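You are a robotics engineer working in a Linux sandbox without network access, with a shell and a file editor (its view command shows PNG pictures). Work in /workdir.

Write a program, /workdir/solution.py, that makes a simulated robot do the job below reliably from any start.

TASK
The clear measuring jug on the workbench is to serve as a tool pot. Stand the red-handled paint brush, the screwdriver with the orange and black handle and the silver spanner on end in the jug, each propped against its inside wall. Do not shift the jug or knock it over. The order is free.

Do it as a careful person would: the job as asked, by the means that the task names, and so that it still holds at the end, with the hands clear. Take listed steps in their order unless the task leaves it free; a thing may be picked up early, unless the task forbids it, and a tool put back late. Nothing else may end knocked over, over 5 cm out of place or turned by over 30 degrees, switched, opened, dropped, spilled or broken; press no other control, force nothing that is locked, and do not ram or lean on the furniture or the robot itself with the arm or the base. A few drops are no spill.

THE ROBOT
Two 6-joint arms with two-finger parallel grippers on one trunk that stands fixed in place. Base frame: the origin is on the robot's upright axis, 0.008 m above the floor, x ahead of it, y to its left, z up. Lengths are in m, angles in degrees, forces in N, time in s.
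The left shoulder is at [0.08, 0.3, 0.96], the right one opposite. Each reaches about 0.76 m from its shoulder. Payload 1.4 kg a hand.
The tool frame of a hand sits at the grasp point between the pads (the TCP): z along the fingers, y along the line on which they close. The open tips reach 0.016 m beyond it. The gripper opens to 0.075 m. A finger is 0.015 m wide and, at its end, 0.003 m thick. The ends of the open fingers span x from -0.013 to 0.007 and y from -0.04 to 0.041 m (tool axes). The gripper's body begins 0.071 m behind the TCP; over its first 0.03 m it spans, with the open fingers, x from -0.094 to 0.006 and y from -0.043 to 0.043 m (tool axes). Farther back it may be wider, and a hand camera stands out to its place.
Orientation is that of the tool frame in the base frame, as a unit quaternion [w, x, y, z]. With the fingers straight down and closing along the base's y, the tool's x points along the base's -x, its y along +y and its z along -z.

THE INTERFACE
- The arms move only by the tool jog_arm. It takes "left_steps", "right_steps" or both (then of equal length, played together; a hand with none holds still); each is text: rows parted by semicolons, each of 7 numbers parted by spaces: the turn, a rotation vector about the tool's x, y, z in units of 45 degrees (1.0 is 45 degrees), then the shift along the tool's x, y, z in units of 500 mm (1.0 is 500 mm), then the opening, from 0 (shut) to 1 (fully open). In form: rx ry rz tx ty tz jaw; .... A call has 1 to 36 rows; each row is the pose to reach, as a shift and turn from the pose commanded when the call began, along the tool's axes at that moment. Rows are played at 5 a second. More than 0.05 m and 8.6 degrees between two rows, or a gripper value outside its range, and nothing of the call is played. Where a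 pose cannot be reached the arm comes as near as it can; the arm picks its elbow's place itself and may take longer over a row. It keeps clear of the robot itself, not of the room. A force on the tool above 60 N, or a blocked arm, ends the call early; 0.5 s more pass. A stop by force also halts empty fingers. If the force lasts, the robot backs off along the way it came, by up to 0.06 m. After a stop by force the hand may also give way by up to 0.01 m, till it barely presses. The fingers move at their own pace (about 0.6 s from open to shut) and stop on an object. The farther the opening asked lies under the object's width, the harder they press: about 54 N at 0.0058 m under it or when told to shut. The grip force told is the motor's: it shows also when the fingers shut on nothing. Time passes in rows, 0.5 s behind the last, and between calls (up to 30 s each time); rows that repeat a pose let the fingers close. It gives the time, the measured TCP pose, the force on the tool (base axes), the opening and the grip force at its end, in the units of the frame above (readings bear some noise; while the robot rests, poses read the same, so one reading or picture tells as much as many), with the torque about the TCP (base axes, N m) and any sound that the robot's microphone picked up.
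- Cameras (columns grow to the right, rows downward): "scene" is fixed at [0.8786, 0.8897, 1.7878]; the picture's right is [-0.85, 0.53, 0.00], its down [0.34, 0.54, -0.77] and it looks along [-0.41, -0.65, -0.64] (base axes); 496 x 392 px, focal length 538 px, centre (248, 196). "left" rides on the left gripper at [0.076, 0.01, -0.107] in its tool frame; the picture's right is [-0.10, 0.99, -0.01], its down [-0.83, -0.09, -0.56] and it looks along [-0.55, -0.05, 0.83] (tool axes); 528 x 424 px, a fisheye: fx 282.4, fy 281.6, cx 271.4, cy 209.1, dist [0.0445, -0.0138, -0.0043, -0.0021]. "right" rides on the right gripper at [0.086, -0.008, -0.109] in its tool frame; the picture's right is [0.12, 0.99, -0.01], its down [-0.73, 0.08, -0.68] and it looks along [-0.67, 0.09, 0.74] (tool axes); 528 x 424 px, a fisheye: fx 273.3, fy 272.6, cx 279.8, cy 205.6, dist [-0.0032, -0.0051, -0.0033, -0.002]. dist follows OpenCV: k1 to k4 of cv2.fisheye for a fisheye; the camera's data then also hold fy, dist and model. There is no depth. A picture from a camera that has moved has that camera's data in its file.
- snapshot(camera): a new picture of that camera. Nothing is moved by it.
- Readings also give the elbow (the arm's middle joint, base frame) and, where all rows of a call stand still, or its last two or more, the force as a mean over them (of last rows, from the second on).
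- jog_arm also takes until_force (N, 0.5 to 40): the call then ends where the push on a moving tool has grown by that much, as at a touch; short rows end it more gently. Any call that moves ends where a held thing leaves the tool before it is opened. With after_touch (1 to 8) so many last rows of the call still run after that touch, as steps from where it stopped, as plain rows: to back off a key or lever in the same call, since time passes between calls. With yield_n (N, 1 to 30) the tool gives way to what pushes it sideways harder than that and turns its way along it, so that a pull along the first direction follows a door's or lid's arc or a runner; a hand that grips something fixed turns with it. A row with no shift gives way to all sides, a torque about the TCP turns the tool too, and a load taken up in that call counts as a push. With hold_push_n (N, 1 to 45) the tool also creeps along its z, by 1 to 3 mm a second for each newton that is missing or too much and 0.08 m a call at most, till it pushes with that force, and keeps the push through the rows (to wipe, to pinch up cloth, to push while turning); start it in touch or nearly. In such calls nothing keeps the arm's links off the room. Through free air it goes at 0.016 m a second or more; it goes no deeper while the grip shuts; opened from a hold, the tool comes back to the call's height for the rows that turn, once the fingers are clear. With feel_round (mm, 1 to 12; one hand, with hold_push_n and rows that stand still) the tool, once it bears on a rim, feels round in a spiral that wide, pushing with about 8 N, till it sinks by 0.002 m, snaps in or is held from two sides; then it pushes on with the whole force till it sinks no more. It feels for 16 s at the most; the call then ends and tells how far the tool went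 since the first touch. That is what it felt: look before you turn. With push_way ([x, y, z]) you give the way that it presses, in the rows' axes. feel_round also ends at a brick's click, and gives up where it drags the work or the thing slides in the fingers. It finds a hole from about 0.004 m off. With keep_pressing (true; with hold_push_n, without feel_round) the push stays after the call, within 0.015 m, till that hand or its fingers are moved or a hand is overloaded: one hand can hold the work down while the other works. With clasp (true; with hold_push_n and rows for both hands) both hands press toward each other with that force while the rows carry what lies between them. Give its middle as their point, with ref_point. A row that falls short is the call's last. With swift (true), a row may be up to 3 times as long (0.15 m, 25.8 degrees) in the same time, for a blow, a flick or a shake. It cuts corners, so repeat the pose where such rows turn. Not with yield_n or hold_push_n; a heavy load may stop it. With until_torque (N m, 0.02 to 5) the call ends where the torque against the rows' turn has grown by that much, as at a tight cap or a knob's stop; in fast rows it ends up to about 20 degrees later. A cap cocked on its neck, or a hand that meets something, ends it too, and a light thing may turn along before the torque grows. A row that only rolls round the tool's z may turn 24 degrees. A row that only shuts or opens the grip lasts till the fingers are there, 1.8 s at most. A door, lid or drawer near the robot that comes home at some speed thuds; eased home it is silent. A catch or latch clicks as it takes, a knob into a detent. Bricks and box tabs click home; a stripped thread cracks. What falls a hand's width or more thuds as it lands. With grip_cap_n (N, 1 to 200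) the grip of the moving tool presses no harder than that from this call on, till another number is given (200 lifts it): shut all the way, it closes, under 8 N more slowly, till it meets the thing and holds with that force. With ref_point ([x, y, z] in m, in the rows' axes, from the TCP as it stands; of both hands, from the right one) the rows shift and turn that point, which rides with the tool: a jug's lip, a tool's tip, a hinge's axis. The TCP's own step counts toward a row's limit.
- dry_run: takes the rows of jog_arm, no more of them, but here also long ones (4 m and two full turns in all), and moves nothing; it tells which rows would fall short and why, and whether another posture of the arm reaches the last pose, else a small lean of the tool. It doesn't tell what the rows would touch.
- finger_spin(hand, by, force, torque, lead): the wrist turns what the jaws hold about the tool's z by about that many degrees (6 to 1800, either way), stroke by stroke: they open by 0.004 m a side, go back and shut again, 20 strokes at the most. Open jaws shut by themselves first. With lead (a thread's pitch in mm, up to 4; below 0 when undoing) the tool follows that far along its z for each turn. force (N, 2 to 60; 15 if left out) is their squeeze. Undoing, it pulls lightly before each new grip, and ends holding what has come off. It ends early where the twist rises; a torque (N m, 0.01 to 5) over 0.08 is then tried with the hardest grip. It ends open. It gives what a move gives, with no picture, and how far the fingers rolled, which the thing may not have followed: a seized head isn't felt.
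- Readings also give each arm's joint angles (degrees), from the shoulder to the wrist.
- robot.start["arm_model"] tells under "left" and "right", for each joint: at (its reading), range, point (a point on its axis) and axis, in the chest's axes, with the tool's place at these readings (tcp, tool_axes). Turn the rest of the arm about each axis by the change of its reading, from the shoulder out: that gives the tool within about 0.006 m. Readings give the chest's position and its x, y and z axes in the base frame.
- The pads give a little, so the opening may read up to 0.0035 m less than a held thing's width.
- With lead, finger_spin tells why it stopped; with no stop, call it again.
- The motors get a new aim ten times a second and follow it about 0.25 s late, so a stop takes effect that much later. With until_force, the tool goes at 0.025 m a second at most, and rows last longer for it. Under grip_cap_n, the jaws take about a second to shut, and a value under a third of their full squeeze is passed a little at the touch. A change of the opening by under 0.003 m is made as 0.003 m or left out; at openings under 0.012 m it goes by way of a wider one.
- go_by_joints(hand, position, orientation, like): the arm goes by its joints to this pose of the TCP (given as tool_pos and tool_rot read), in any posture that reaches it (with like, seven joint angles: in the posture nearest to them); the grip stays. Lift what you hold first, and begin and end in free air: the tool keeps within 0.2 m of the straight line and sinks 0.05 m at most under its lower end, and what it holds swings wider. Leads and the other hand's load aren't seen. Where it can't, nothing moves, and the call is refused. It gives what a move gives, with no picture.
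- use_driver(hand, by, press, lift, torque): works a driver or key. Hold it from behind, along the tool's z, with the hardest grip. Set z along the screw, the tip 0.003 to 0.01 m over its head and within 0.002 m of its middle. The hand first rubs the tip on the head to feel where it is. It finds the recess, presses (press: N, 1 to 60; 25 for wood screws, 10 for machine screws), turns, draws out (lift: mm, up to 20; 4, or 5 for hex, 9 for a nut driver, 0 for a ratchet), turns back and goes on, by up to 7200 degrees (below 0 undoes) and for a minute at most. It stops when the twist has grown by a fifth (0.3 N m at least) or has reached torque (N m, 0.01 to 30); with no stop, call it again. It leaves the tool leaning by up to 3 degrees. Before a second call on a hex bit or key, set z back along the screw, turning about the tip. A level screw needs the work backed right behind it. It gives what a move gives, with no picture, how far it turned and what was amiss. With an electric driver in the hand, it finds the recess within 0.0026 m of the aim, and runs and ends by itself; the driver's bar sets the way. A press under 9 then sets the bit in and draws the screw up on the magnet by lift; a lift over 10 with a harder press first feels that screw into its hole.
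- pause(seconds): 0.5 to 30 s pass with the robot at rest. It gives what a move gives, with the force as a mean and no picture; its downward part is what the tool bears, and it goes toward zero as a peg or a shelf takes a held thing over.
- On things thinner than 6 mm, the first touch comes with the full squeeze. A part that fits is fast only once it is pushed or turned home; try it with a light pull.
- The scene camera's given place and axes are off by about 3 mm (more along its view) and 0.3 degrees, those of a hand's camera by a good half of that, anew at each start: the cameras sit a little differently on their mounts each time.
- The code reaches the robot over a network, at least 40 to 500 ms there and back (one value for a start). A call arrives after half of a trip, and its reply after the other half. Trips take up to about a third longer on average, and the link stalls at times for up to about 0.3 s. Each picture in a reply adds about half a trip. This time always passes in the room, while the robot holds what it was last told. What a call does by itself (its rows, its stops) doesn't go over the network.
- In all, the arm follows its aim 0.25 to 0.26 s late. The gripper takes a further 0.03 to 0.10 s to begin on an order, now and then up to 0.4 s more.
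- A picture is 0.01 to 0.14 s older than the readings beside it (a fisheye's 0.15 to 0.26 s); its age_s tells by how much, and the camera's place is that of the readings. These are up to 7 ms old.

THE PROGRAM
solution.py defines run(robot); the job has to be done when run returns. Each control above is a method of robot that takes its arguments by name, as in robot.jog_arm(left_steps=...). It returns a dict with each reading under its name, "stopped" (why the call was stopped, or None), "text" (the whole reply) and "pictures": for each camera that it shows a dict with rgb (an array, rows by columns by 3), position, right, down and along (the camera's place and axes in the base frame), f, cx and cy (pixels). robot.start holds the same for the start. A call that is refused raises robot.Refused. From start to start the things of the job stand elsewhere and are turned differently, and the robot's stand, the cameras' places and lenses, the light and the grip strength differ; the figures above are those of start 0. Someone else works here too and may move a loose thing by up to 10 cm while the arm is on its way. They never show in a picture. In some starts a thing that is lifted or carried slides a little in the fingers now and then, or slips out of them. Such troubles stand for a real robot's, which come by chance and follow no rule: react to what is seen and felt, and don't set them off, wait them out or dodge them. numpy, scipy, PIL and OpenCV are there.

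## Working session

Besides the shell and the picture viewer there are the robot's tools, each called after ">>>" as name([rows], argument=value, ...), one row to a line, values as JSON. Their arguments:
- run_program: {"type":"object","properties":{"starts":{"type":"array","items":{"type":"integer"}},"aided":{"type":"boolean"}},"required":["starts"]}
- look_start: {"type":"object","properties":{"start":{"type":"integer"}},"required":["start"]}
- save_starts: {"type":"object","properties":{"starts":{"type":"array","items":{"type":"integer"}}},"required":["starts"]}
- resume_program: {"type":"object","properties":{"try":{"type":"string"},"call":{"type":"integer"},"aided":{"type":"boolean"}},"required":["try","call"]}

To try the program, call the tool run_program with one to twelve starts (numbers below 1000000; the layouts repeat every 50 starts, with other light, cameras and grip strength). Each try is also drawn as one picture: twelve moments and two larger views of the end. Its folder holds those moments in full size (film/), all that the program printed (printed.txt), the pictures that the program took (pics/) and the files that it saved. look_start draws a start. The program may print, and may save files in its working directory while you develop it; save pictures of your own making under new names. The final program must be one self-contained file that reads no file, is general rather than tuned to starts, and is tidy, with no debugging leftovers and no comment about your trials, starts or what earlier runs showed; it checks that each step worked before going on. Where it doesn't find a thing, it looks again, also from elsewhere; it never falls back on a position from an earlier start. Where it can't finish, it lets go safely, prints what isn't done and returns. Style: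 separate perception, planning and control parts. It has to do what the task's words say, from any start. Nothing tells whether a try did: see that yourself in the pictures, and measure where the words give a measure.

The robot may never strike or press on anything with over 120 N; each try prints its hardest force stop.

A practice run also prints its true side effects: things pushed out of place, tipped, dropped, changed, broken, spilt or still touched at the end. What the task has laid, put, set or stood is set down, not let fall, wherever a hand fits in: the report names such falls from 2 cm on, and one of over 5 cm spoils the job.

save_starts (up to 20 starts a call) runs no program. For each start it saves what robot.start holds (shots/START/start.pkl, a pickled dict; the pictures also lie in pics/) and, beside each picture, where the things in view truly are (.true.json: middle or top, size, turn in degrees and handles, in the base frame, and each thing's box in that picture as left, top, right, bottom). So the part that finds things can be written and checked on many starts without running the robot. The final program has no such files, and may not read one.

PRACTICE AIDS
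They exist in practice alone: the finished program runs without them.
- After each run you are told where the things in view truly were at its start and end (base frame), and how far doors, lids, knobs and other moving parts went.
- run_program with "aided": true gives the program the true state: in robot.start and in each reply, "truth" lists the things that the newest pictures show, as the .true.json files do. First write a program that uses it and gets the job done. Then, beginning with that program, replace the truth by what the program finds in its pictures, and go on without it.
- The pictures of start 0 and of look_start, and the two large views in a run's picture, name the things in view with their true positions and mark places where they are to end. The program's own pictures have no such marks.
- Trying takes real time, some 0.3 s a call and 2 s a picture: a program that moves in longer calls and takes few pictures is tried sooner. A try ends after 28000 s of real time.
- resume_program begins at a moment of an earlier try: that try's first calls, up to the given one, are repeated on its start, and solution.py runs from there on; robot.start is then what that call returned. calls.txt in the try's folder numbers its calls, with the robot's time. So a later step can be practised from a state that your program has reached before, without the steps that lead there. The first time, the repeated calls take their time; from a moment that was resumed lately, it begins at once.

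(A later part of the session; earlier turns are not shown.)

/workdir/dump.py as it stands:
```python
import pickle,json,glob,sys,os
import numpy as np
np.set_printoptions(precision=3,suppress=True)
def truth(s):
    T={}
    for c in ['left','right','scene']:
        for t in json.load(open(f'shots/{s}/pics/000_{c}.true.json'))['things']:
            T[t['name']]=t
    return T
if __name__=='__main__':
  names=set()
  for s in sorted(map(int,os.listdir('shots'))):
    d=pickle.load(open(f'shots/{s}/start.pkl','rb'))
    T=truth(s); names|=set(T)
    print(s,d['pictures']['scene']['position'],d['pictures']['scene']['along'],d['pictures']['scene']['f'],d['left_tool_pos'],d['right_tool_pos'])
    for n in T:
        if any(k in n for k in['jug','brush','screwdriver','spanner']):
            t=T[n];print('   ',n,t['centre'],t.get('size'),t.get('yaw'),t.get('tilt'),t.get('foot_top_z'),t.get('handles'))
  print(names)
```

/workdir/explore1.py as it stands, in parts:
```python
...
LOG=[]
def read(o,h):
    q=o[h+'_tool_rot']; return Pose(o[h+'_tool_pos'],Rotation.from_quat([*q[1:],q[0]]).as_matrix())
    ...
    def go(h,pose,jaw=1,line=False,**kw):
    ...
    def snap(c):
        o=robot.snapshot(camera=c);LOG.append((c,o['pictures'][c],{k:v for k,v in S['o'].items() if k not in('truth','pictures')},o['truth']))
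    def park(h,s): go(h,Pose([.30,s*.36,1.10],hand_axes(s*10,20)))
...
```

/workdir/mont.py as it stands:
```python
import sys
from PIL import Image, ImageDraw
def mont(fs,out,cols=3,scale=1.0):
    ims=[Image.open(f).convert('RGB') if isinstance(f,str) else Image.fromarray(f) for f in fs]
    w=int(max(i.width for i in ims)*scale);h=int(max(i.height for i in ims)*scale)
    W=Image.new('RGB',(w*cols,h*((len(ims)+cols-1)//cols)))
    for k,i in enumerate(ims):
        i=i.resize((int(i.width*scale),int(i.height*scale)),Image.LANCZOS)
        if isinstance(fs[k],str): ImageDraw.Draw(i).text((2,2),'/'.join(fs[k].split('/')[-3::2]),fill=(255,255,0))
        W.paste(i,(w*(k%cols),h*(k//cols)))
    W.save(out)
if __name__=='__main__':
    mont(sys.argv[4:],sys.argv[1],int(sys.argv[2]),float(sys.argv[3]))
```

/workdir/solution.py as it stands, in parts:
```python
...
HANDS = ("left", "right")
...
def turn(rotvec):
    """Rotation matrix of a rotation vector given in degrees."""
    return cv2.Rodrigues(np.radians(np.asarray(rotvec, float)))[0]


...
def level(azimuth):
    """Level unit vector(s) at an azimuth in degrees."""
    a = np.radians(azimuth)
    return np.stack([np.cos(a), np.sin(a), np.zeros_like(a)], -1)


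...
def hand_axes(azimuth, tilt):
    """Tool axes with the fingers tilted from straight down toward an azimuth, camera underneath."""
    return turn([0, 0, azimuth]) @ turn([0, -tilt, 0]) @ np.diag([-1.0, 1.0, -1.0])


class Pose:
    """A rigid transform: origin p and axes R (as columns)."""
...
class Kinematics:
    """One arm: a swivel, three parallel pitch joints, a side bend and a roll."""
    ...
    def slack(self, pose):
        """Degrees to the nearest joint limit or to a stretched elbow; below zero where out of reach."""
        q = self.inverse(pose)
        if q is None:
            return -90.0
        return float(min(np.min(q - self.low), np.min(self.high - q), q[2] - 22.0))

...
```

>>> run_program(starts=[0,1,3], aided=true)

```text
start 0: the program ran to its end; ended at 72 s after 44 calls; force stops 0; side effects: none; picture: runs/004_start0/film.png
truly, at the start (base frame, m): paint brush middle [0.533, -0.199, 0.86], turned -105.0 degrees; measuring jug middle [0.491, 0.026, 0.924], turned -90.0 degrees; cross screwdriver middle [0.434, -0.258, 0.867], turned 83.0 degrees; spanner middle [0.47, 0.278, 0.855], turned 68.0 degrees; thick screw middle [0.595, 0.274, 0.854], turned -2.0 degrees; thick screw middle [0.599, 0.322, 0.854], turned 2.0 degrees; middle workbench drawer middle [0.636, 0.307, 0.711], slid to 0.0 (shut 0.0, open 0.515); right started screw middle [0.644, 0.498, 0.908], slid to 0.0 (shut 0.0, open 0.022); bench battery charger middle [0.715, 0.191, 0.876], turned -79.0 degrees; pine block middle [0.642, -0.339, 0.873], turned -40.0 degrees; middle started screw middle [0.64, 0.568, 0.908], slid to 0.0 (shut 0.0, open 0.022); sanding block middle [0.683, 0.074, 0.866], turned 3.0 degrees; driver chuck middle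 [0.728, 0.332, 1.041], turned to 0.0 degrees (shut 0.0, open 360.0); bench charger plug middle [0.685, 0.01, 0.858], turned -83.0 degrees; left started screw middle [0.637, 0.638, 0.908], slid to 0.0 (shut 0.0, open 0.022); driver trigger middle [0.794, 0.347, 0.997], slid to -0.0 (shut 0.0, open 0.007)
truly, at the end (base frame, m): paint brush middle [0.533, -0.199, 0.86], turned -105.0 degrees; measuring jug middle [0.491, 0.026, 0.924], turned -90.0 degrees; cross screwdriver middle [0.434, -0.258, 0.867], turned 83.0 degrees; spanner middle [0.47, 0.278, 0.855], turned 68.0 degrees; thick screw middle [0.599, 0.322, 0.854], turned 2.0 degrees; thick screw middle [0.595, 0.274, 0.854], turned -2.0 degrees; pine block middle [0.642, -0.339, 0.873], turned -40.0 degrees; right started screw middle [0.644, 0.498, 0.908], slid to 0.0 (shut 0.0, open 0.022); driver chuck middle [0.728, 0.332, 1.041], turned to 0.0 degrees (shut 0.0, open 360.0); middle started screw middle [0.64, 0.568, 0.908], slid to 0.0 (shut 0.0, open 0.022)
truly, parts that move: middle workbench drawer slides from 0 (shut) to 515 (open) mm: 0 at the start, 0 to 0 on the way, 0 at the end; right started screw slides from 0 (shut) to 22 (open) mm: 0 at the start, 0 to 0 on the way, 0 at the end; middle started screw slides from 0 (shut) to 22 (open) mm: 0 at the start, 0 to 0 on the way, 0 at the end; driver chuck turns from 0 (shut) to 360 (open) degrees: 0 at the start, 0 to 0 on the way, 0 at the end; left started screw slides from 0 (shut) to 22 (open) mm: 0 at the start, 0 to 0 on the way, 0 at the end; driver trigger slides from 0 (shut) to 7 (open) mm: -0 at the start, -0 to -0 on the way, -0 at the end; right workbench drawer slides from 0 (shut) to 515 (open) mm: 0 at the start, 0 to 0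 on the way, 0 at the end; driver pack gauge button slides from 0 (shut) to 2 (open) mm: -0 at the start, -0 to -0 on the way, -0 at the end
7.63395292  8.06531017 69.30264747 87.76296075 91.96675375  7.38183386]
unreachable right [ 0.46 -0.26  1.09] [ 5.86822318 34.9284827  30.71208135 96.45172152 91.80703044  5.58795217]
unreachable right [ 0.54 -0.26  1.08] None
unreachable right [ 0.46 -0.14  1.09] None
unreachable right [ 0.4  -0.04  1.1 ] None
unreachable right [ 0.48 -0.04  1.08] None
unreachable right [ 0.48 -0.14  1.09] None
unreachable right [ 0.46 -0.26  1.06] [  1.46242118  34.29705334  39.79311193 100.61985746  65.53527256
 -77.38566902]
unreachable right [0.46022108 0.01545282 1.12      ] None
right [ 0.414 -0.023  1.1  ] err [-3.3  0.2  5.4] [ 0.1 -0.3  0.4] dq [ 0.   0.1 -0.2  0.1  0.1  0.1] None [-3.6, -4.4, -4.3] []
right [ 0.456 -0.053  1.1  ] err [-0.4  0.4  2.1] [ 0.1 -0.7 -0.4] dq [-0.   0.2 -0.3  0.3  0.   0.1] None [-1.5, 0.2, -0.3] []
right [0.397 0.007 1.1  ] err [ 1.9 -0.8 -5.6] [-0.6  1.2  0.6] dq [ 0.   0.1 -0.   0.1  0.1 -0. ] None [4.4, 3.3, 2.8] []
right [ 0.399 -0.036  1.06 ] err [-1.1  1.   2. ] [ 0.1 -0.4 -0.6] dq [-0.  -0.1  0.1 -0.1 -0.1  0. ] None [4.0, 5.2, 3.4] []
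right [0.491 0.041 1.06 ] err [-0.6 -1.7  6.1] [ 0.7 -0.8  0.2] dq [-0.   0.  -0.1  0.1  0.1  0. ] None [-6.4, -3.7, -4.4] []
unreachable right [0.491 0.041 1.16 ] None
right [ 0.42 -0.3   1.08] err [ 3.4  2.3 -3.4] [-0.2  0.5  0.5] dq [ 0.  -0.   0.  -0.1  0.   0. ] None [5.3, 0.0, 4.3] []
right [ 0.523 -0.238  0.941] err [-2.9 -2.6  7.9] [-0.8 -0.8 -0.3] dq [-0.1  0.1 -0.   0.   0.  -0. ] None [-0.4, -0.5, 1.1] []
right [ 0.523 -0.238  0.911] err [ 0.9 -0.3 -0.1] [ 0.2 -0.2 -0.1] dq [ 0.   0.  -0.1  0.1  0.   0. ] None [0.7, -0.2, 1.6] []
right [ 0.523 -0.238  0.941] err [-1.5 -0.5 -7.7] [ 0.2  1.2 -0.1] dq [-0.1  0.1 -0.1  0.1 -0.  -0.1] None [1.8, 0.0, -0.8] []
right [ 0.42 -0.3   1.06] err [ 2.   0.  -3.4] [ 0.8  0.4 -0.2] dq [-0.  -0.  -0.  -0.  -0.  -0.1] None [6.3, 0.1, 3.9] []
right [ 0.429 -0.298  0.941] err [0.3 0.5 6.8] [-1.1 -1.2  0.8] dq [ 0.  -0.  -0.1  0.1  0.1 -0. ] None [0.8, 1.2, 0.9] []
right [ 0.429 -0.298  0.911] err [ 0.2 -0.2  2.1] [-0.1 -0.1 -0. ] dq [-0.  -0.1  0.1 -0.1 -0.1 -0. ] None [1.2, 0.1, 1.3] []
right [ 0.429 -0.298  0.941] err [ -2.8   1.  -12.7] [ 0.4  1.6 -0. ] dq [-0.  0.  0. -0.  0.  0.] None [-0.1, 0.4, -2.3] []
right [ 0.42 -0.3   1.06] err [-0.6 -2.6  4. ] [ 0.6 -0.3 -0.9] dq [-0.   0.1 -0.2  0.1  0.  -0. ] None [4.3, -1.4, 1.6] []
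right [ 0.3  -0.36  1.1 ] err [ 0.7 -0.8  3.9] [-0.6 -0.7  0.2] dq [-0.   0.1 -0.1  0.1  0.1 -0. ] None [5.4, 1.3, 3.9] []

start 1: the program ran to its end; ended at 45 s after 33 calls; force stops 0; side effects: none; picture: runs/004_start1/film.png
truly, at the start (base frame, m): paint brush middle [0.59, -0.159, 0.871], turned -100.0 degrees; measuring jug middle [0.487, 0.106, 0.936], turned 178.0 degrees; cross screwdriver middle [0.457, -0.257, 0.878], turned -101.0 degrees; spanner middle [0.526, 0.275, 0.867], turned -143.0 degrees; thick screw middle [0.647, 0.284, 0.866], turned 33.0 degrees; thick screw middle [0.665, 0.371, 0.866], turned -54.0 degrees; pine block middle [0.673, -0.333, 0.885], turned -140.0 degrees; middle workbench drawer middle [0.682, 0.333, 0.723], slid to 0.0 (shut 0.0, open 0.515); thick screw middle [0.713, 0.413, 0.866], turned -52.0 degrees; steel plate middle [0.706, -0.12, 0.867], turned -100.0 degrees; right started screw middle [0.691, 0.524, 0.92], slid to 0.0 (shut 0.0, open 0.022); bench battery charger middle [0.759, 0.216, 0.888], turned -80.0 degrees; right workbench drawer middle [0.698, -0.13, 0.723], slid to 0.0 (shut 0.0, open 0.515); sanding block middle [0.726, 0.1, 0.878], turned 2.0 degrees; middle started screw middle [0.688, 0.594, 0.92], slid to 0.0 (shut 0.0, open 0.022); bench charger plug middle [0.742, 0.047, 0.87], turned -89.0 degrees
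truly, at the end (base frame, m): paint brush middle [0.59, -0.159, 0.871], turned -100.0 degrees; measuring jug middle [0.487, 0.106, 0.936], turned 178.0 degrees; cross screwdriver middle [0.457, -0.257, 0.878], turned -101.0 degrees; spanner middle [0.526, 0.275, 0.867], turned -143.0 degrees; thick screw middle [0.647, 0.284, 0.866], turned 33.0 degrees; thick screw middle [0.665, 0.371, 0.866], turned -54.0 degrees; pine block middle [0.673, -0.333, 0.885], turned -140.0 degrees
truly, parts that move: middle workbench drawer slides from 0 (shut) to 515 (open) mm: 0 at the start, 0 to 0 on the way, 0 at the end; right started screw slides from 0 (shut) to 22 (open) mm: 0 at the start, 0 to 0 on the way, 0 at the end; right workbench drawer slides from 0 (shut) to 515 (open) mm: 0 at the start, 0 to 0 on the way, 0 at the end; middle started screw slides from 0 (shut) to 22 (open) mm: 0 at the start, 0 to 0 on the way, 0 at the end; driver chuck turns from 0 (shut) to 360 (open) degrees: 0 at the start, 0 to 0 on the way, 0 at the end
 [-5.0, 2.1, -3.2] []
unreachable left [0.50199086 0.10547651 1.16      ] [23.54533156 35.92585345 19.96680233 79.11344527 89.15082163 -0.84840603]
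left [0.42 0.3  1.08] err [-0.3  0.4  0.4] [-0.1  0.1 -0.1] dq [ 0.   0.  -0.1  0.2 -0.  -0. ] None [-6.7, -1.0, -5.8] []
left [0.3  0.36 1.1 ] err [ 3.5  1.7 -1. ] [0.3 0.5 0.1] dq [-0.  -0.1  0.1 -0.   0.   0.1] None [0.8, -0.5, -1.2] []
unreachable right [ 0.36 -0.26  1.09] [ 7.61376266  8.08375339 69.31840505 87.72455197 91.96160071  7.36172749]
unreachable right [ 0.46 -0.26  1.09] [ 5.8533098  34.97023569 30.68435058 96.43371459 91.80236248  5.5731834 ]
unreachable right [ 0.54 -0.26  1.08] None
unreachable right [ 0.46 -0.14  1.09] None
unreachable right [ 0.4  -0.04  1.1 ] None
unreachable right [ 0.48 -0.04  1.08] None
unreachable right [ 0.48 -0.14  1.09] None
unreachable right [ 0.46 -0.26  1.06] [  1.45473783  34.3294917   39.77769122 100.60593491  65.53104512
 -77.39437414]
unreachable right [0.47314757 0.07776253 1.12      ] None
right [0.43  0.036 1.1  ] err [-3.8 -2.4  0.6] [-0.1  0.   0.5] dq [-0.1  0.  -0.   0.  -0.   0. ] None [-4.3, -3.3, -3.6] []
unreachable right [0.47418578 0.00941987 1.1       ] None
right [0.411 0.065 1.1  ] err [2.8 1.4 2.8] [ 0.7 -0.6  0.1] dq [ 0.   0.  -0.2  0.1 -0.   0.1] None [-3.2, -5.1, -3.7] []
right [0.415 0.022 1.06 ] err [ 0.   1.6 -6.2] [-0.9  0.7 -0.8] dq [-0.1  0.  -0.  -0.  -0.1 -0. ] None [5.5, 5.6, 2.6] []
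unreachable right [0.50199086 0.10547651 1.06      ] None
unreachable right [0.50199086 0.10547651 1.16      ] None
right [ 0.42 -0.3   1.08] err [ 1.7 -0.1  3. ] [ 0.5 -0.6  0.7] dq [-0.   0.1 -0.2  0.2 -0.1 -0.1] None [-4.0, 0.3, -3.5] []
unreachable right [ 0.58305407 -0.19839231  0.953     ] None
right [ 0.449 -0.296  0.953] err [-1.   0.1  2.7] [-0.6 -0.1  0.3] dq [-0.1 -0.  -0.1  0.1 -0.  -0. ] None [-4.6, 1.2, -0.5] []
right [ 0.449 -0.296  0.923] err [ 0.7  0.2 -1.5] [-0.2  0.1  0.1] dq [ 0.  -0.1  0.1 -0.1 -0.   0. ] None [1.2, -0.9, 1.3] []
right [ 0.449 -0.296  0.953] err [ -3.7  -0.1 -10.2] [ 0.7  1.7 -0.3] dq [-0. -0.  0. -0.  0. -0.] None [-0.6, 1.8, -3.2] []
right [ 0.42 -0.3   1.06] err [ 1.9 -1.1  1.2] [ 0.5 -0.4 -0.7] dq [-0.   0.1  0.   0.1  0.   0. ] None [0.5, -0.4, -1.8] []
unreachable right [ 0.46463236 -0.21773491  0.953     ] [ 22.87979691  51.06701183  43.41778896  96.98805511 106.4946064
 -54.44669729]
right [ 0.3  -0.36  1.1 ] err [ 2.3 -0.9  5.7] [-0.5 -1.   0.3] dq [-0.1 -0.1  0.  -0.   0.1  0. ] None [2.4, 1.1, 2.9] []

start 3: the program ran to its end; ended at 29 s after 18 calls; force stops 0; side effects: none; picture: runs/004_start3/film.png
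truly, at the start (base frame, m): paint brush middle [0.683, -0.218, 0.86], turned 93.0 degrees; measuring jug middle [0.641, 0.039, 0.924], turned -45.0 degrees; cross screwdriver middle [0.543, -0.182, 0.867], turned 43.0 degrees; spanner middle [0.559, 0.238, 0.855], turned -43.0 degrees; thick screw middle [0.724, 0.269, 0.855], turned -9.0 degrees; thick screw middle [0.763, 0.294, 0.855], turned -56.0 degrees; thick screw middle [0.811, 0.3, 0.855], turned -19.0 degrees; right workbench drawer middle [0.768, -0.194, 0.711], slid to 0.0 (shut 0.0, open 0.515); steel plate middle [0.805, -0.185, 0.855], turned -79.0 degrees; pine block middle [0.814, -0.404, 0.873], turned -93.0 degrees; middle workbench drawer middle [0.791, 0.269, 0.711], slid to 0.0 (shut 0.0, open 0.515)
truly, at the end (base frame, m): paint brush middle [0.683, -0.218, 0.86], turned 93.0 degrees; measuring jug middle [0.641, 0.039, 0.924], turned -45.0 degrees; cross screwdriver middle [0.543, -0.182, 0.867], turned 43.0 degrees; spanner middle [0.559, 0.238, 0.855], turned -43.0 degrees
truly, parts that move: right workbench drawer slides from 0 (shut) to 515 (open) mm: 0 at the start, 0 to 0 on the way, 0 at the end; middle workbench drawer slides from 0 (shut) to 515 (open) mm: 0 at the start, 0 to 0 on the way, 0 at the end; driver chuck turns from 0 (shut) to 360 (open) degrees: 0 at the start, 0 to 0 on the way, 0 at the end; driver trigger slides from 0 (shut) to 7 (open) mm: -0 at the start, -0 to -0 on the way, -0 at the end
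4 91.80978947  5.57175803]
unreachable left [0.54 0.26 1.08] None
unreachable left [0.46 0.14 1.09] None
unreachable left [0.4  0.04 1.1 ] None
unreachable left [0.48 0.04 1.08] None
unreachable left [0.48 0.14 1.09] None
unreachable left [0.46 0.26 1.06] [  1.46987206  34.34960611  39.7297933  100.61769778  65.52569164
 -77.37513742]
unreachable left [0.59398662 0.06617604 1.12      ] None
left [0.539 0.091 1.1  ] err [-5.1  1.6  1.7] [-0.3  0.4 -0.2] dq [-0.  -0.1  0.2 -0.1 -0.1 -0. ] None [-1.2, 0.8, -1.4] []
unreachable left [0.5722822  0.13098896 1.1       ] None
left [0.531 0.057 1.1  ] err [ 0.  -1.7  3.9] [-0.5 -0.7 -0.2] dq [-0.1  0.3 -0.6  0.3 -0.1 -0.1] None [-5.2, 4.5, -3.3] []
left [0.521 0.099 1.06 ] err [  1.1  -4.2 -10.5] [0.6 1.3 0.6] dq [-0.  -0.1  0.  -0.  -0.   0. ] None [1.9, -1.1, 0.9] []
unreachable left [0.6303934 0.0496066 1.06     ] None
unreachable left [0.6303934 0.0496066 1.16     ] None
left [0.42 0.3  1.08] err [1.2 2.4 4.8] [-0.2 -1.  -0.1] dq [-0.  -0.  -0.   0.1  0.   0. ] None [-4.6, -0.3, -4.6] []
left [0.3  0.36 1.1 ] err [4.5 0.9 1.6] [0.2 0.1 0.2] dq [-0.  -0.  -0.1  0.1 -0.1 -0.1] None [2.1, -0.2, 2.6] []
unreachable right [ 0.36 -0.26  1.09] [ 7.59158661  8.09381193 69.27498515 87.75764873 91.96063398  7.33682814]
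unreachable right [ 0.46 -0.26  1.09] [ 5.83631647 34.99910324 30.59565439 96.49335616 91.80187397  5.55354603]
unreachable right [ 0.54 -0.26  1.08] None
unreachable right [ 0.46 -0.14  1.09] None
unreachable right [ 0.4  -0.04  1.1 ] None
unreachable right [ 0.48 -0.04  1.08] None
unreachable right [ 0.48 -0.14  1.09] None
unreachable right [ 0.46 -0.26  1.06] [  1.44127634  34.34548839  39.71336346 100.655243    65.53070415
 -77.41044896]
unreachable right [0.59662655 0.02816366 1.12      ] None
unreachable right [ 0.54597627 -0.00400076  1.1       ] None
unreachable right [ 0.5840897 -0.0390273  1.1      ] None
unreachable right [0.53273245 0.02810452 1.1       ] None
right [ 0.529 -0.015  1.06 ] err [-9.2  0.   1.4] [0.3 0.6 0.7] dq [-0.  -0.   0.1 -0.1  0.  -0. ] None [-3.7, -1.9, -1.7] []
unreachable right [0.6303934 0.0496066 1.06     ] None
unreachable right [0.6303934 0.0496066 1.16     ] None
right [ 0.42 -0.3   1.08] err [ 4.   1.5 -5.5] [ 0.1  0.5 -0.2] dq [ 0.   0.  -0.1  0.   0.   0.1] None [0.0, 0.6, -2.4] []
unreachable right [ 0.68509344 -0.25794518  0.941     ] None
right [ 0.3  -0.36  1.1 ] err [-2.6  0.2  6.8] [-0.5 -1.  -0.3] dq [ 0.1 -0.1 -0.   0.   0.  -0. ] None [2.6, 0.7, 3.0] []
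```

```bash
cd /workdir; python3 -c "
from solution import *
from dump import truth
d=pickle.load(open('shots/4/start.pkl','rb'))
K={h:Kinematics(d['arm_model'][h],Pose(d['chest position'])) for h in HANDS}
k=K['left']
zs=[.87,.92,.97,1.02,1.07,1.12,1.17,1.22]
print('tilt',zs)
for t in (0,10,20,30,40,50,60,70,80,90,100):
    row=[]
    for z in zs:
        rs=[r for r in np.arange(.1,.8,.01) if k.slack(Pose([.06+r,.3,z],hand_axes(0,t)))>2]
        row.append('%.2f-%.2f'%(rs[0],rs[-1]) if rs else '    -    ')
    print('%3d'%t,*row)
for s in range(40):
    T=truth(s);out=[]
    for n,h,offs in (('paint brush','right',((-.07,1),(.04,-1))),('cross screwdriver','right',((-.07,1),)),('spanner','left',((-.07,1),(.07,-1)))):
        t=T[n]
        for off,sg in offs:
            p=np.array(t['centre'])+off*level(t['yaw']);p[2]=t['foot_top_z'][0]+.03
            best=99
            for lat in sorted(range(-50,51,2),key=abs):
                R=turn(lat*level(t['yaw']))@hand_axes(t['yaw']+(180 if sg>0 else 0),-12)
                if K[h].slack(Pose(p,R))>2: best=lat;break
            out.append(best)
    J=np.array(T['measuring jug']['centre'])-.015*level(T['measuring jug']['yaw'])
    print(s,'%3d %3d | %3d | %3d %3d'%tuple(np.abs(out)),' jug r %.2f %.2f'%tuple(np.linalg.norm((J-K[h].points[0])[:2]) for h in HANDS),end='\n' if s%2 else '   ||  ')
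"
```

```text
tilt [0.87, 0.92, 0.97, 1.02, 1.07, 1.12, 1.17, 1.22]
  0 0.10-0.46 0.10-0.43 0.10-0.38 0.17-0.28     -         -         -         -    
 10 0.10-0.50 0.10-0.49 0.10-0.45 0.11-0.40     -         -         -         -    
 20 0.10-0.55 0.10-0.53 0.10-0.50 0.10-0.47 0.15-0.41     -         -         -    
 30 0.10-0.59 0.10-0.57 0.10-0.55 0.10-0.52 0.11-0.48 0.17-0.42     -         -    
 40 0.11-0.64 0.10-0.62 0.10-0.60 0.10-0.57 0.10-0.54 0.12-0.49 0.18-0.43     -    
 50 0.16-0.68 0.13-0.66 0.10-0.65 0.10-0.62 0.10-0.59 0.10-0.55 0.12-0.50 0.18-0.42
 60 0.28-0.71 0.18-0.70 0.15-0.69 0.13-0.67 0.13-0.64 0.13-0.61 0.13-0.56 0.13-0.50
 70 0.32-0.74 0.28-0.73 0.20-0.72 0.16-0.71 0.15-0.68 0.15-0.65 0.15-0.62 0.15-0.57
 80 0.39-0.76 0.34-0.76 0.23-0.75 0.21-0.74 0.17-0.72 0.16-0.70 0.16-0.67 0.16-0.63
 90 0.52-0.77 0.44-0.77 0.34-0.77 0.24-0.76 0.21-0.75 0.17-0.73 0.17-0.70 0.17-0.67
100 0.61-0.77 0.58-0.77 0.51-0.77 0.34-0.77 0.24-0.76 0.21-0.75 0.18-0.73 0.18-0.70
0  22   0 |   0 |   0   0  jug r 0.50 0.55   ||  1  42   0 |   0 |  99  99  jug r 0.48 0.60
2  40   0 |   2 |  99  99  jug r 0.44 0.52   ||  3  32  38 |  99 |  99  99  jug r 0.62 0.67
4   0   0 |   0 |   0  20  jug r 0.51 0.48   ||  5   4   0 |   0 |  99  99  jug r 0.53 0.49
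6  24   4 |   8 |  99  99  jug r 0.51 0.59   ||  7   0   0 |   0 |   0   0  jug r 0.46 0.50
8   6   0 |   0 |  20   0  jug r 0.50 0.49   ||  9   0   2 |   0 |  99  99  jug r 0.53 0.52
10   0  10 |   2 |   4  12  jug r 0.49 0.54   ||  11   0   0 |   0 |   0   2  jug r 0.50 0.54
12   4   0 |   0 |   2   0  jug r 0.49 0.53   ||  13  12   4 |   0 |   0   0  jug r 0.46 0.54
14  22   0 |   0 |   0  24  jug r 0.54 0.61   ||  15   4   0 |   0 |  99  99  jug r 0.45 0.57
16   0  28 |  14 |  99  99  jug r 0.50 0.53   ||  17   0   2 |   0 |  99  99  jug r 0.49 0.52
18   0  28 |   0 |  99  99  jug r 0.51 0.56   ||  19   0  36 |   0 |  16   0  jug r 0.52 0.60
20  20   0 |   0 |   0   0  jug r 0.45 0.53   ||  21  36  28 |   0 |  18  40  jug r 0.51 0.65
22   6  26 |   0 |  99  99  jug r 0.52 0.62   ||  23  26   0 |  99 |  99  99  jug r 0.60 0.58
24  20  10 |   0 |  99  99  jug r 0.45 0.51   ||  25   4  10 |   4 |  99  99  jug r 0.46 0.58
26   6  38 |   0 |   0  36  jug r 0.46 0.63   ||  27  16  28 |  99 |  40  12  jug r 0.65 0.65
28  16  14 |   0 |   0   4  jug r 0.51 0.58   ||  29  26  12 |   0 |  99  99  jug r 0.60 0.59
30  99   0 |   0 |   0  24  jug r 0.48 0.59   ||  31   6  14 |   0 |  22   0  jug r 0.58 0.60
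32   0   6 |   0 |  26  50  jug r 0.47 0.50   ||  33  16   0 |   0 |  99  99  jug r 0.51 0.52
34  12   4 |   0 |  99  99  jug r 0.55 0.55   ||  35  34   0 |   0 |  18   0  jug r 0.55 0.61
36  40   0 |   0 |   0  99  jug r 0.64 0.52   ||  37   0   0 |   0 |  99  99  jug r 0.53 0.56
38   0   2 |   2 |   0  10  jug r 0.49 0.56   ||  39  99  22 |   0 |   0   4  jug r 0.56 0.61
```

```bash
cd /workdir; ls runs/004_start0/pics/*.png | tr '\n' ' '; python3 mont.py pics/a.png 3 1 $(ls runs/004_start0/pics/*.png | sed -n '5p;8p;9p;10p;13p;14p;16p;17p;18p')
```

```text
runs/004_start0/pics/000_left.png runs/004_start0/pics/000_right.png runs/004_start0/pics/000_scene.png runs/004_start0/pics/006_scene.png runs/004_start0/pics/008_left.png runs/004_start0/pics/011_left.png runs/004_start0/pics/013_left.png runs/004_start0/pics/016_left.png runs/004_start0/pics/018_left.png runs/004_start0/pics/024_right.png runs/004_start0/pics/026_right.png runs/004_start0/pics/029_right.png runs/004_start0/pics/031_right.png runs/004_start0/pics/033_right.png runs/004_start0/pics/038_right.png runs/004_start0/pics/040_right.png runs/004_start0/pics/044_right.png runs/004_start0/pics/046_right.png runs/004_start0/pics/049_right.png runs/004_start0/pics/053_right.png runs/004_start0/pics/055_scene.png 
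```

View /workdir/pics/a.png

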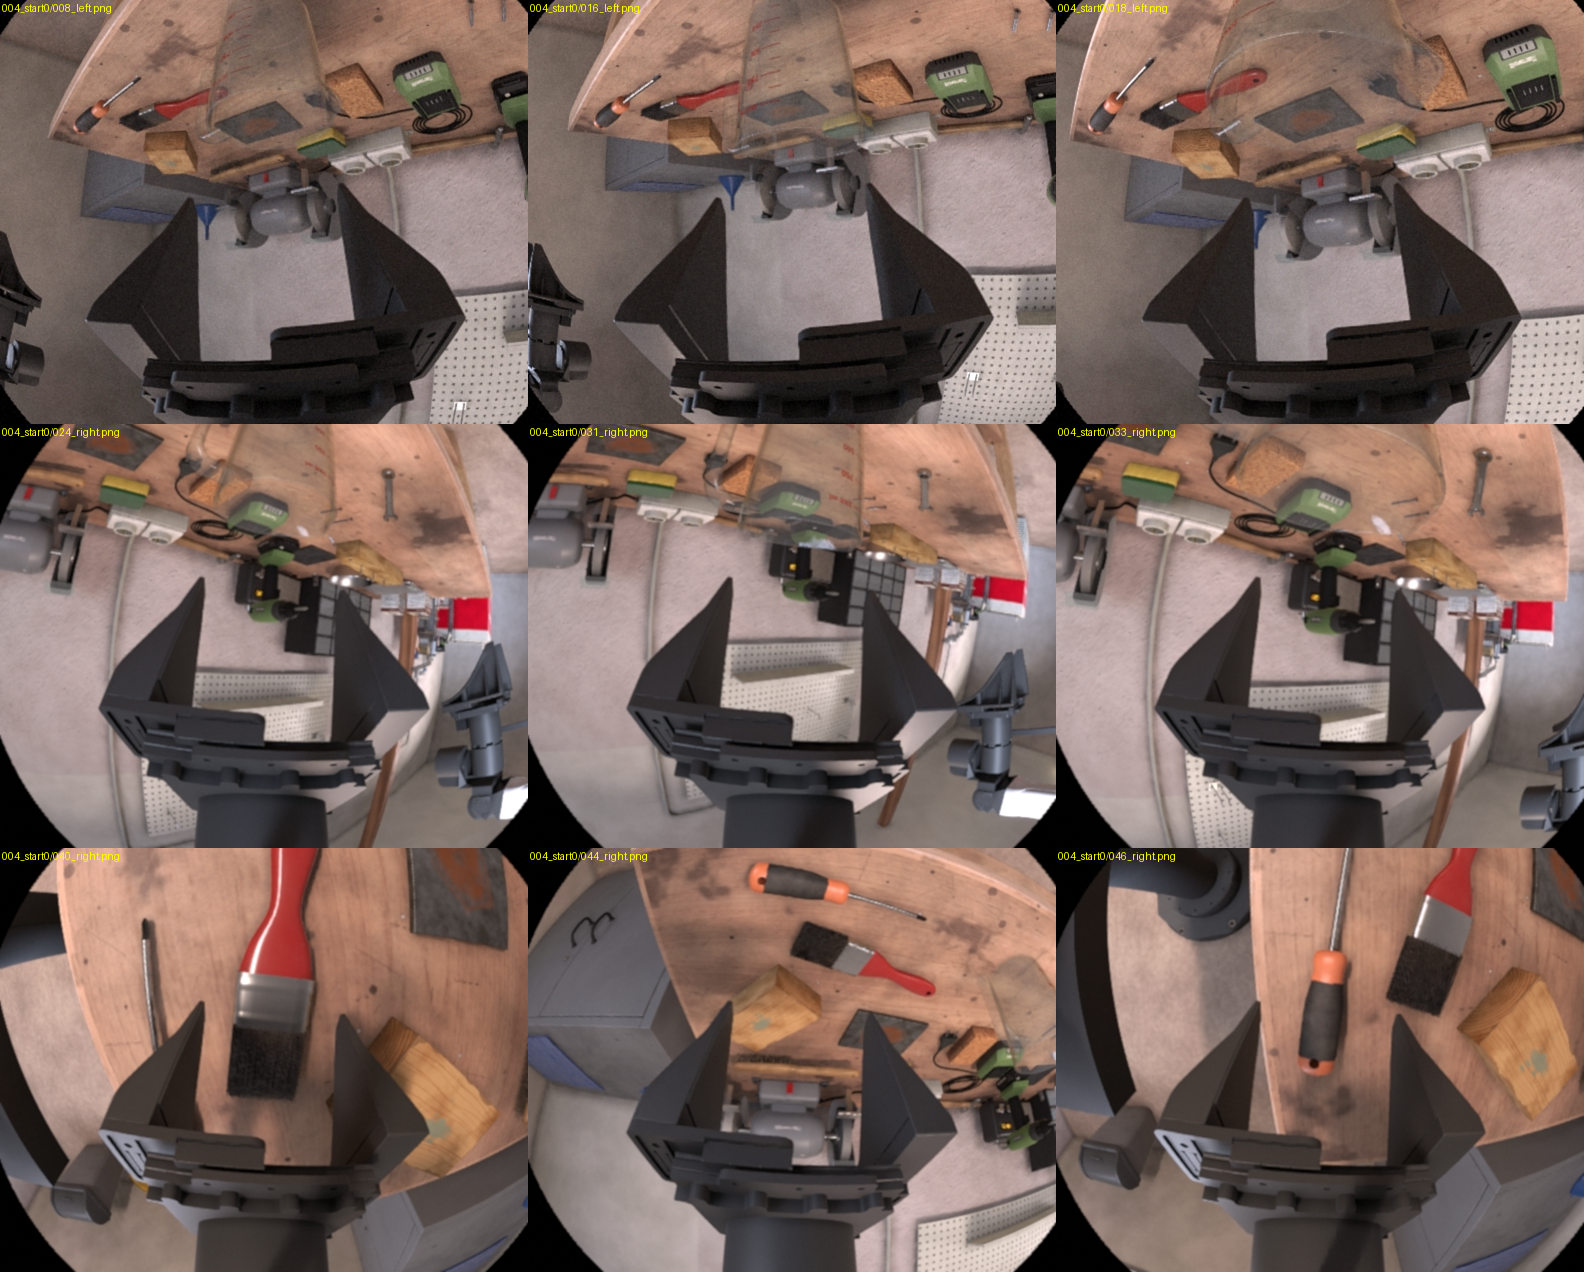

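```bash
cd /workdir; python3 - <<'E'
s=open('explore1.py').read()
s=s[:s.index("    J=np.array(T['measuring jug']")]
s=s.replace("print(","note(").replace("LOG=[]","LOG=[]\nNOTES=open('notes.txt','w')\ndef note(*a): print(*a,file=NOTES,flush=True)")
s+='''
    def P(h,s,sw,r,z,t,roll=0,daz=0):
        return Pose([*(K[h].points[0]+r*level(-s*sw))[:2],z],hand_axes(-s*(sw+daz),t)@turn([0,0,s*roll]))
    for h,s in (('left',1),('right',-1)):
        for a in [(0,.27,1.04,10),(0,.36,1.07,20),(0,.45,1.02,20),(0,.36,1.07,20),(15,.36,1.07,20),(0,.36,1.07,20),(30,.38,1.07,20),(30,.38,1.07,20,30),(10,.38,1.07,20,60),(5,.38,1.07,20,100),
                  (10,.42,1.10,30,100),(10,.5,1.13,45,100),(0,.38,1.07,20,-50),(10,.38,1.07,20,-100),(30,.42,1.10,30,-100),(30,.45,1.10,40),(30,.52,1.12,60),(30,.52,1.15,80),(30,.52,1.15,80,25),(20,.52,1.15,70,0,40),(40,.52,1.15,70,0,-40),(0,.4,1.1,40),(0,.40,.97,10),(0,.40,.95,0),(0,.40,.95,0,-80),(0,.36,1.07,20)]:
            if go(h,P(h,s,*a)): snap(h)
        park(h,s)
    snap('scene')
    if abs(T['spanner']['centre'][0]-.47)<.002:
        go('left',Pose([.42,.10,1.16],hand_axes(-80,62)))
        for roll,jaw in ((0,1),(-45,1),(-90,1),(-90,0),(90,0),(90,1)):
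            go('right',Pose([.52,-.10,1.16],hand_axes(0,85)@turn([0,0,roll])),jaw=jaw); robot.pause(seconds=1); snap('left')
    pickle.dump(LOG,open('log.pkl','wb'))
'''
open('explore2.py','w').write(s)
E
cat parts/10_geometry.py explore2.py > solution.py
```

```text
(no output)
```

>>> run_program(starts=[0,1,2], aided=true)

```text
start 0: the program ran to its end; ended at 190 s after 131 calls; force stops 0; side effects: none; picture: runs/005_start0/film.png
truly, at the start (base frame, m): paint brush middle [0.533, -0.199, 0.86], turned -105.0 degrees; measuring jug middle [0.491, 0.026, 0.924], turned -90.0 degrees; cross screwdriver middle [0.434, -0.258, 0.867], turned 83.0 degrees; spanner middle [0.47, 0.278, 0.855], turned 68.0 degrees; thick screw middle [0.595, 0.274, 0.854], turned -2.0 degrees; thick screw middle [0.599, 0.322, 0.854], turned 2.0 degrees; middle workbench drawer middle [0.636, 0.307, 0.711], slid to 0.0 (shut 0.0, open 0.515); right started screw middle [0.644, 0.498, 0.908], slid to 0.0 (shut 0.0, open 0.022); bench battery charger middle [0.715, 0.191, 0.876], turned -79.0 degrees; pine block middle [0.642, -0.339, 0.873], turned -40.0 degrees; middle started screw middle [0.64, 0.568, 0.908], slid to 0.0 (shut 0.0, open 0.022); sanding block middle [0.683, 0.074, 0.866], turned 3.0 degrees; driver chuck middle [0.728, 0.332, 1.041], turned to 0.0 degrees (shut 0.0, open 360.0); bench charger plug middle [0.685, 0.01, 0.858], turned -83.0 degrees; left started screw middle [0.637, 0.638, 0.908], slid to 0.0 (shut 0.0, open 0.022); driver trigger middle [0.794, 0.347, 0.997], slid to -0.0 (shut 0.0, open 0.007)
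truly, at the end (base frame, m): paint brush middle [0.533, -0.199, 0.86], turned -105.0 degrees; measuring jug middle [0.491, 0.026, 0.924], turned -90.0 degrees; cross screwdriver middle [0.434, -0.258, 0.867], turned 83.0 degrees; spanner middle [0.47, 0.278, 0.855], turned 68.0 degrees; steel plate middle [0.694, -0.128, 0.855], turned -95.0 degrees; bench charger plug middle [0.685, 0.01, 0.858], turned -83.0 degrees; sanding block middle [0.683, 0.074, 0.866], turned 3.0 degrees; thick screw middle [0.595, 0.274, 0.854], turned -2.0 degrees; pine block middle [0.642, -0.339, 0.873], turned -40.0 degrees; driver chuck middle [0.728, 0.332, 1.041], turned to 0.0 degrees (shut 0.0, open 360.0); thick screw middle [0.599, 0.322, 0.854], turned 2.0 degrees; bench battery charger middle [0.715, 0.191, 0.876], turned -79.0 degrees; sponge middle [0.83, -0.061, 0.868]
truly, parts that move: middle workbench drawer slides from 0 (shut) to 515 (open) mm: 0 at the start, 0 to 0 on the way, 0 at the end; right started screw slides from 0 (shut) to 22 (open) mm: 0 at the start, 0 to 0 on the way, 0 at the end; middle started screw slides from 0 (shut) to 22 (open) mm: 0 at the start, 0 to 0 on the way, 0 at the end; driver chuck turns from 0 (shut) to 360 (open) degrees: 0 at the start, 0 to 0 on the way, 0 at the end; left started screw slides from 0 (shut) to 22 (open) mm: 0 at the start, 0 to 0 on the way, 0 at the end; driver trigger slides from 0 (shut) to 7 (open) mm: -0 at the start, -0 to -0 on the way, -0 at the end; right workbench drawer slides from 0 (shut) to 515 (open) mm: 0 at the start, 0 to 0 on the way, 0 at the end; driver pack gauge button slides from 0 (shut) to 2 (open) mm: -0 at the start, -0 to -0 on the way, -0 at the end

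start 1: the program ran to its end; ended at 125 s after 112 calls; force stops 0; side effects: none; picture: runs/005_start1/film.png
truly, at the start (base frame, m): paint brush middle [0.59, -0.159, 0.871], turned -100.0 degrees; measuring jug middle [0.487, 0.106, 0.936], turned 178.0 degrees; cross screwdriver middle [0.457, -0.257, 0.878], turned -101.0 degrees; spanner middle [0.526, 0.275, 0.867], turned -143.0 degrees; thick screw middle [0.647, 0.284, 0.866], turned 33.0 degrees; thick screw middle [0.665, 0.371, 0.866], turned -54.0 degrees; pine block middle [0.673, -0.333, 0.885], turned -140.0 degrees; middle workbench drawer middle [0.682, 0.333, 0.723], slid to 0.0 (shut 0.0, open 0.515); thick screw middle [0.713, 0.413, 0.866], turned -52.0 degrees; steel plate middle [0.706, -0.12, 0.867], turned -100.0 degrees; right started screw middle [0.691, 0.524, 0.92], slid to 0.0 (shut 0.0, open 0.022); bench battery charger middle [0.759, 0.216, 0.888], turned -80.0 degrees; right workbench drawer middle [0.698, -0.13, 0.723], slid to 0.0 (shut 0.0, open 0.515); sanding block middle [0.726, 0.1, 0.878], turned 2.0 degrees; middle started screw middle [0.688, 0.594, 0.92], slid to 0.0 (shut 0.0, open 0.022); bench charger plug middle [0.742, 0.047, 0.87], turned -89.0 degrees
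truly, at the end (base frame, m): paint brush middle [0.59, -0.159, 0.871], turned -100.0 degrees; measuring jug middle [0.487, 0.106, 0.936], turned 178.0 degrees; cross screwdriver middle [0.457, -0.257, 0.878], turned -101.0 degrees; spanner middle [0.526, 0.275, 0.867], turned -143.0 degrees; thick screw middle [0.647, 0.284, 0.866], turned 33.0 degrees; pine block middle [0.673, -0.333, 0.885], turned -140.0 degrees; thick screw middle [0.665, 0.371, 0.866], turned -54.0 degrees
truly, parts that move: middle workbench drawer slides from 0 (shut) to 515 (open) mm: 0 at the start, 0 to 0 on the way, 0 at the end; right started screw slides from 0 (shut) to 22 (open) mm: 0 at the start, 0 to 0 on the way, 0 at the end; right workbench drawer slides from 0 (shut) to 515 (open) mm: 0 at the start, 0 to 0 on the way, 0 at the end; middle started screw slides from 0 (shut) to 22 (open) mm: 0 at the start, 0 to 0 on the way, 0 at the end; driver chuck turns from 0 (shut) to 360 (open) degrees: 0 at the start, 0 to 0 on the way, 0 at the end; driver trigger slides from 0 (shut) to 7 (open) mm: -0 at the start, -0 to -0 on the way, -0 at the end; driver pack gauge button slides from 0 (shut) to 2 (open) mm: -0 at the start, -0 to -0 on the way, -0 at the end; left started screw slides from 0 (shut) to 22 (open) mm: 0 at the start, 0 to 0 on the way, 0 at the end

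start 2: the program ran to its end; ended at 117 s after 112 calls; force stops 0; side effects: none; picture: runs/005_start2/film.png
truly, at the start (base frame, m): paint brush middle [0.554, -0.225, 0.871], turned 134.0 degrees; measuring jug middle [0.424, 0.073, 0.936], turned 118.0 degrees; cross screwdriver middle [0.422, -0.174, 0.878], turned -101.0 degrees; spanner middle [0.44, 0.236, 0.867], turned -169.0 degrees; thick screw middle [0.562, 0.402, 0.866], turned -62.0 degrees; thick screw middle [0.615, 0.366, 0.866], turned 24.0 degrees; thick screw middle [0.645, 0.295, 0.866], turned -16.0 degrees; middle workbench drawer middle [0.62, 0.315, 0.723], slid to 0.0 (shut 0.0, open 0.515); right started screw middle [0.622, 0.505, 0.92], slid to 0.0 (shut 0.0, open 0.022); bench battery charger middle [0.702, 0.201, 0.888], turned -78.0 degrees; sanding block middle [0.659, 0.089, 0.878], turned -9.0 degrees; driver chuck middle [0.702, 0.348, 1.053], turned to 0.0 degrees (shut 0.0, open 360.0); middle started screw middle [0.617, 0.575, 0.92], slid to 0.0 (shut 0.0, open 0.022); steel plate middle [0.665, -0.14, 0.867], turned -83.0 degrees; driver battery pack middle [0.789, 0.347, 0.883], turned 89.0 degrees; driver trigger middle [0.77, 0.347, 1.009], slid to -0.0 (shut 0.0, open 0.007)
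truly, at the end (base frame, m): paint brush middle [0.554, -0.225, 0.871], turned 134.0 degrees; measuring jug middle [0.424, 0.073, 0.936], turned 118.0 degrees; cross screwdriver middle [0.422, -0.174, 0.878], turned -101.0 degrees; spanner middle [0.44, 0.236, 0.867], turned -169.0 degrees; thick screw middle [0.562, 0.402, 0.866], turned -62.0 degrees; thick screw middle [0.615, 0.366, 0.866], turned 24.0 degrees; right started screw middle [0.622, 0.505, 0.92], slid to 0.0 (shut 0.0, open 0.022); driver chuck middle [0.702, 0.348, 1.053], turned to 0.0 degrees (shut 0.0, open 360.0); thick screw middle [0.645, 0.295, 0.866], turned -16.0 degrees; middle started screw middle [0.617, 0.575, 0.92], slid to 0.0 (shut 0.0, open 0.022)
truly, parts that move: middle workbench drawer slides from 0 (shut) to 515 (open) mm: 0 at the start, 0 to 0 on the way, 0 at the end; right started screw slides from 0 (shut) to 22 (open) mm: 0 at the start, 0 to 0 on the way, 0 at the end; driver chuck turns from 0 (shut) to 360 (open) degrees: 0 at the start, 0 to 0 on the way, 0 at the end; middle started screw slides from 0 (shut) to 22 (open) mm: 0 at the start, 0 to 0 on the way, 0 at the end; driver trigger slides from 0 (shut) to 7 (open) mm: -0 at the start, -0 to -0 on the way, -0 at the end; right workbench drawer slides from 0 (shut) to 515 (open) mm: -0 at the start, -0 to -0 on the way, -0 at the end; left started screw slides from 0 (shut) to 22 (open) mm: 0 at the start, 0 to 0 on the way, 0 at the end; driver pack gauge button slides from 0 (shut) to 2 (open) mm: -0 at the start, -0 to -0 on the way, -0 at the end
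```

```bash
cd /workdir; grep unreach runs/005_start0/notes.txt; python3 mont.py pics/a.png 3 1 $(ls runs/005_start0/pics/*.png | tail -6) $(ls runs/005_start0/pics/*.png | sed -n '6p;11p;12p;13p;14p;16p')
```

```text
(no output)
```

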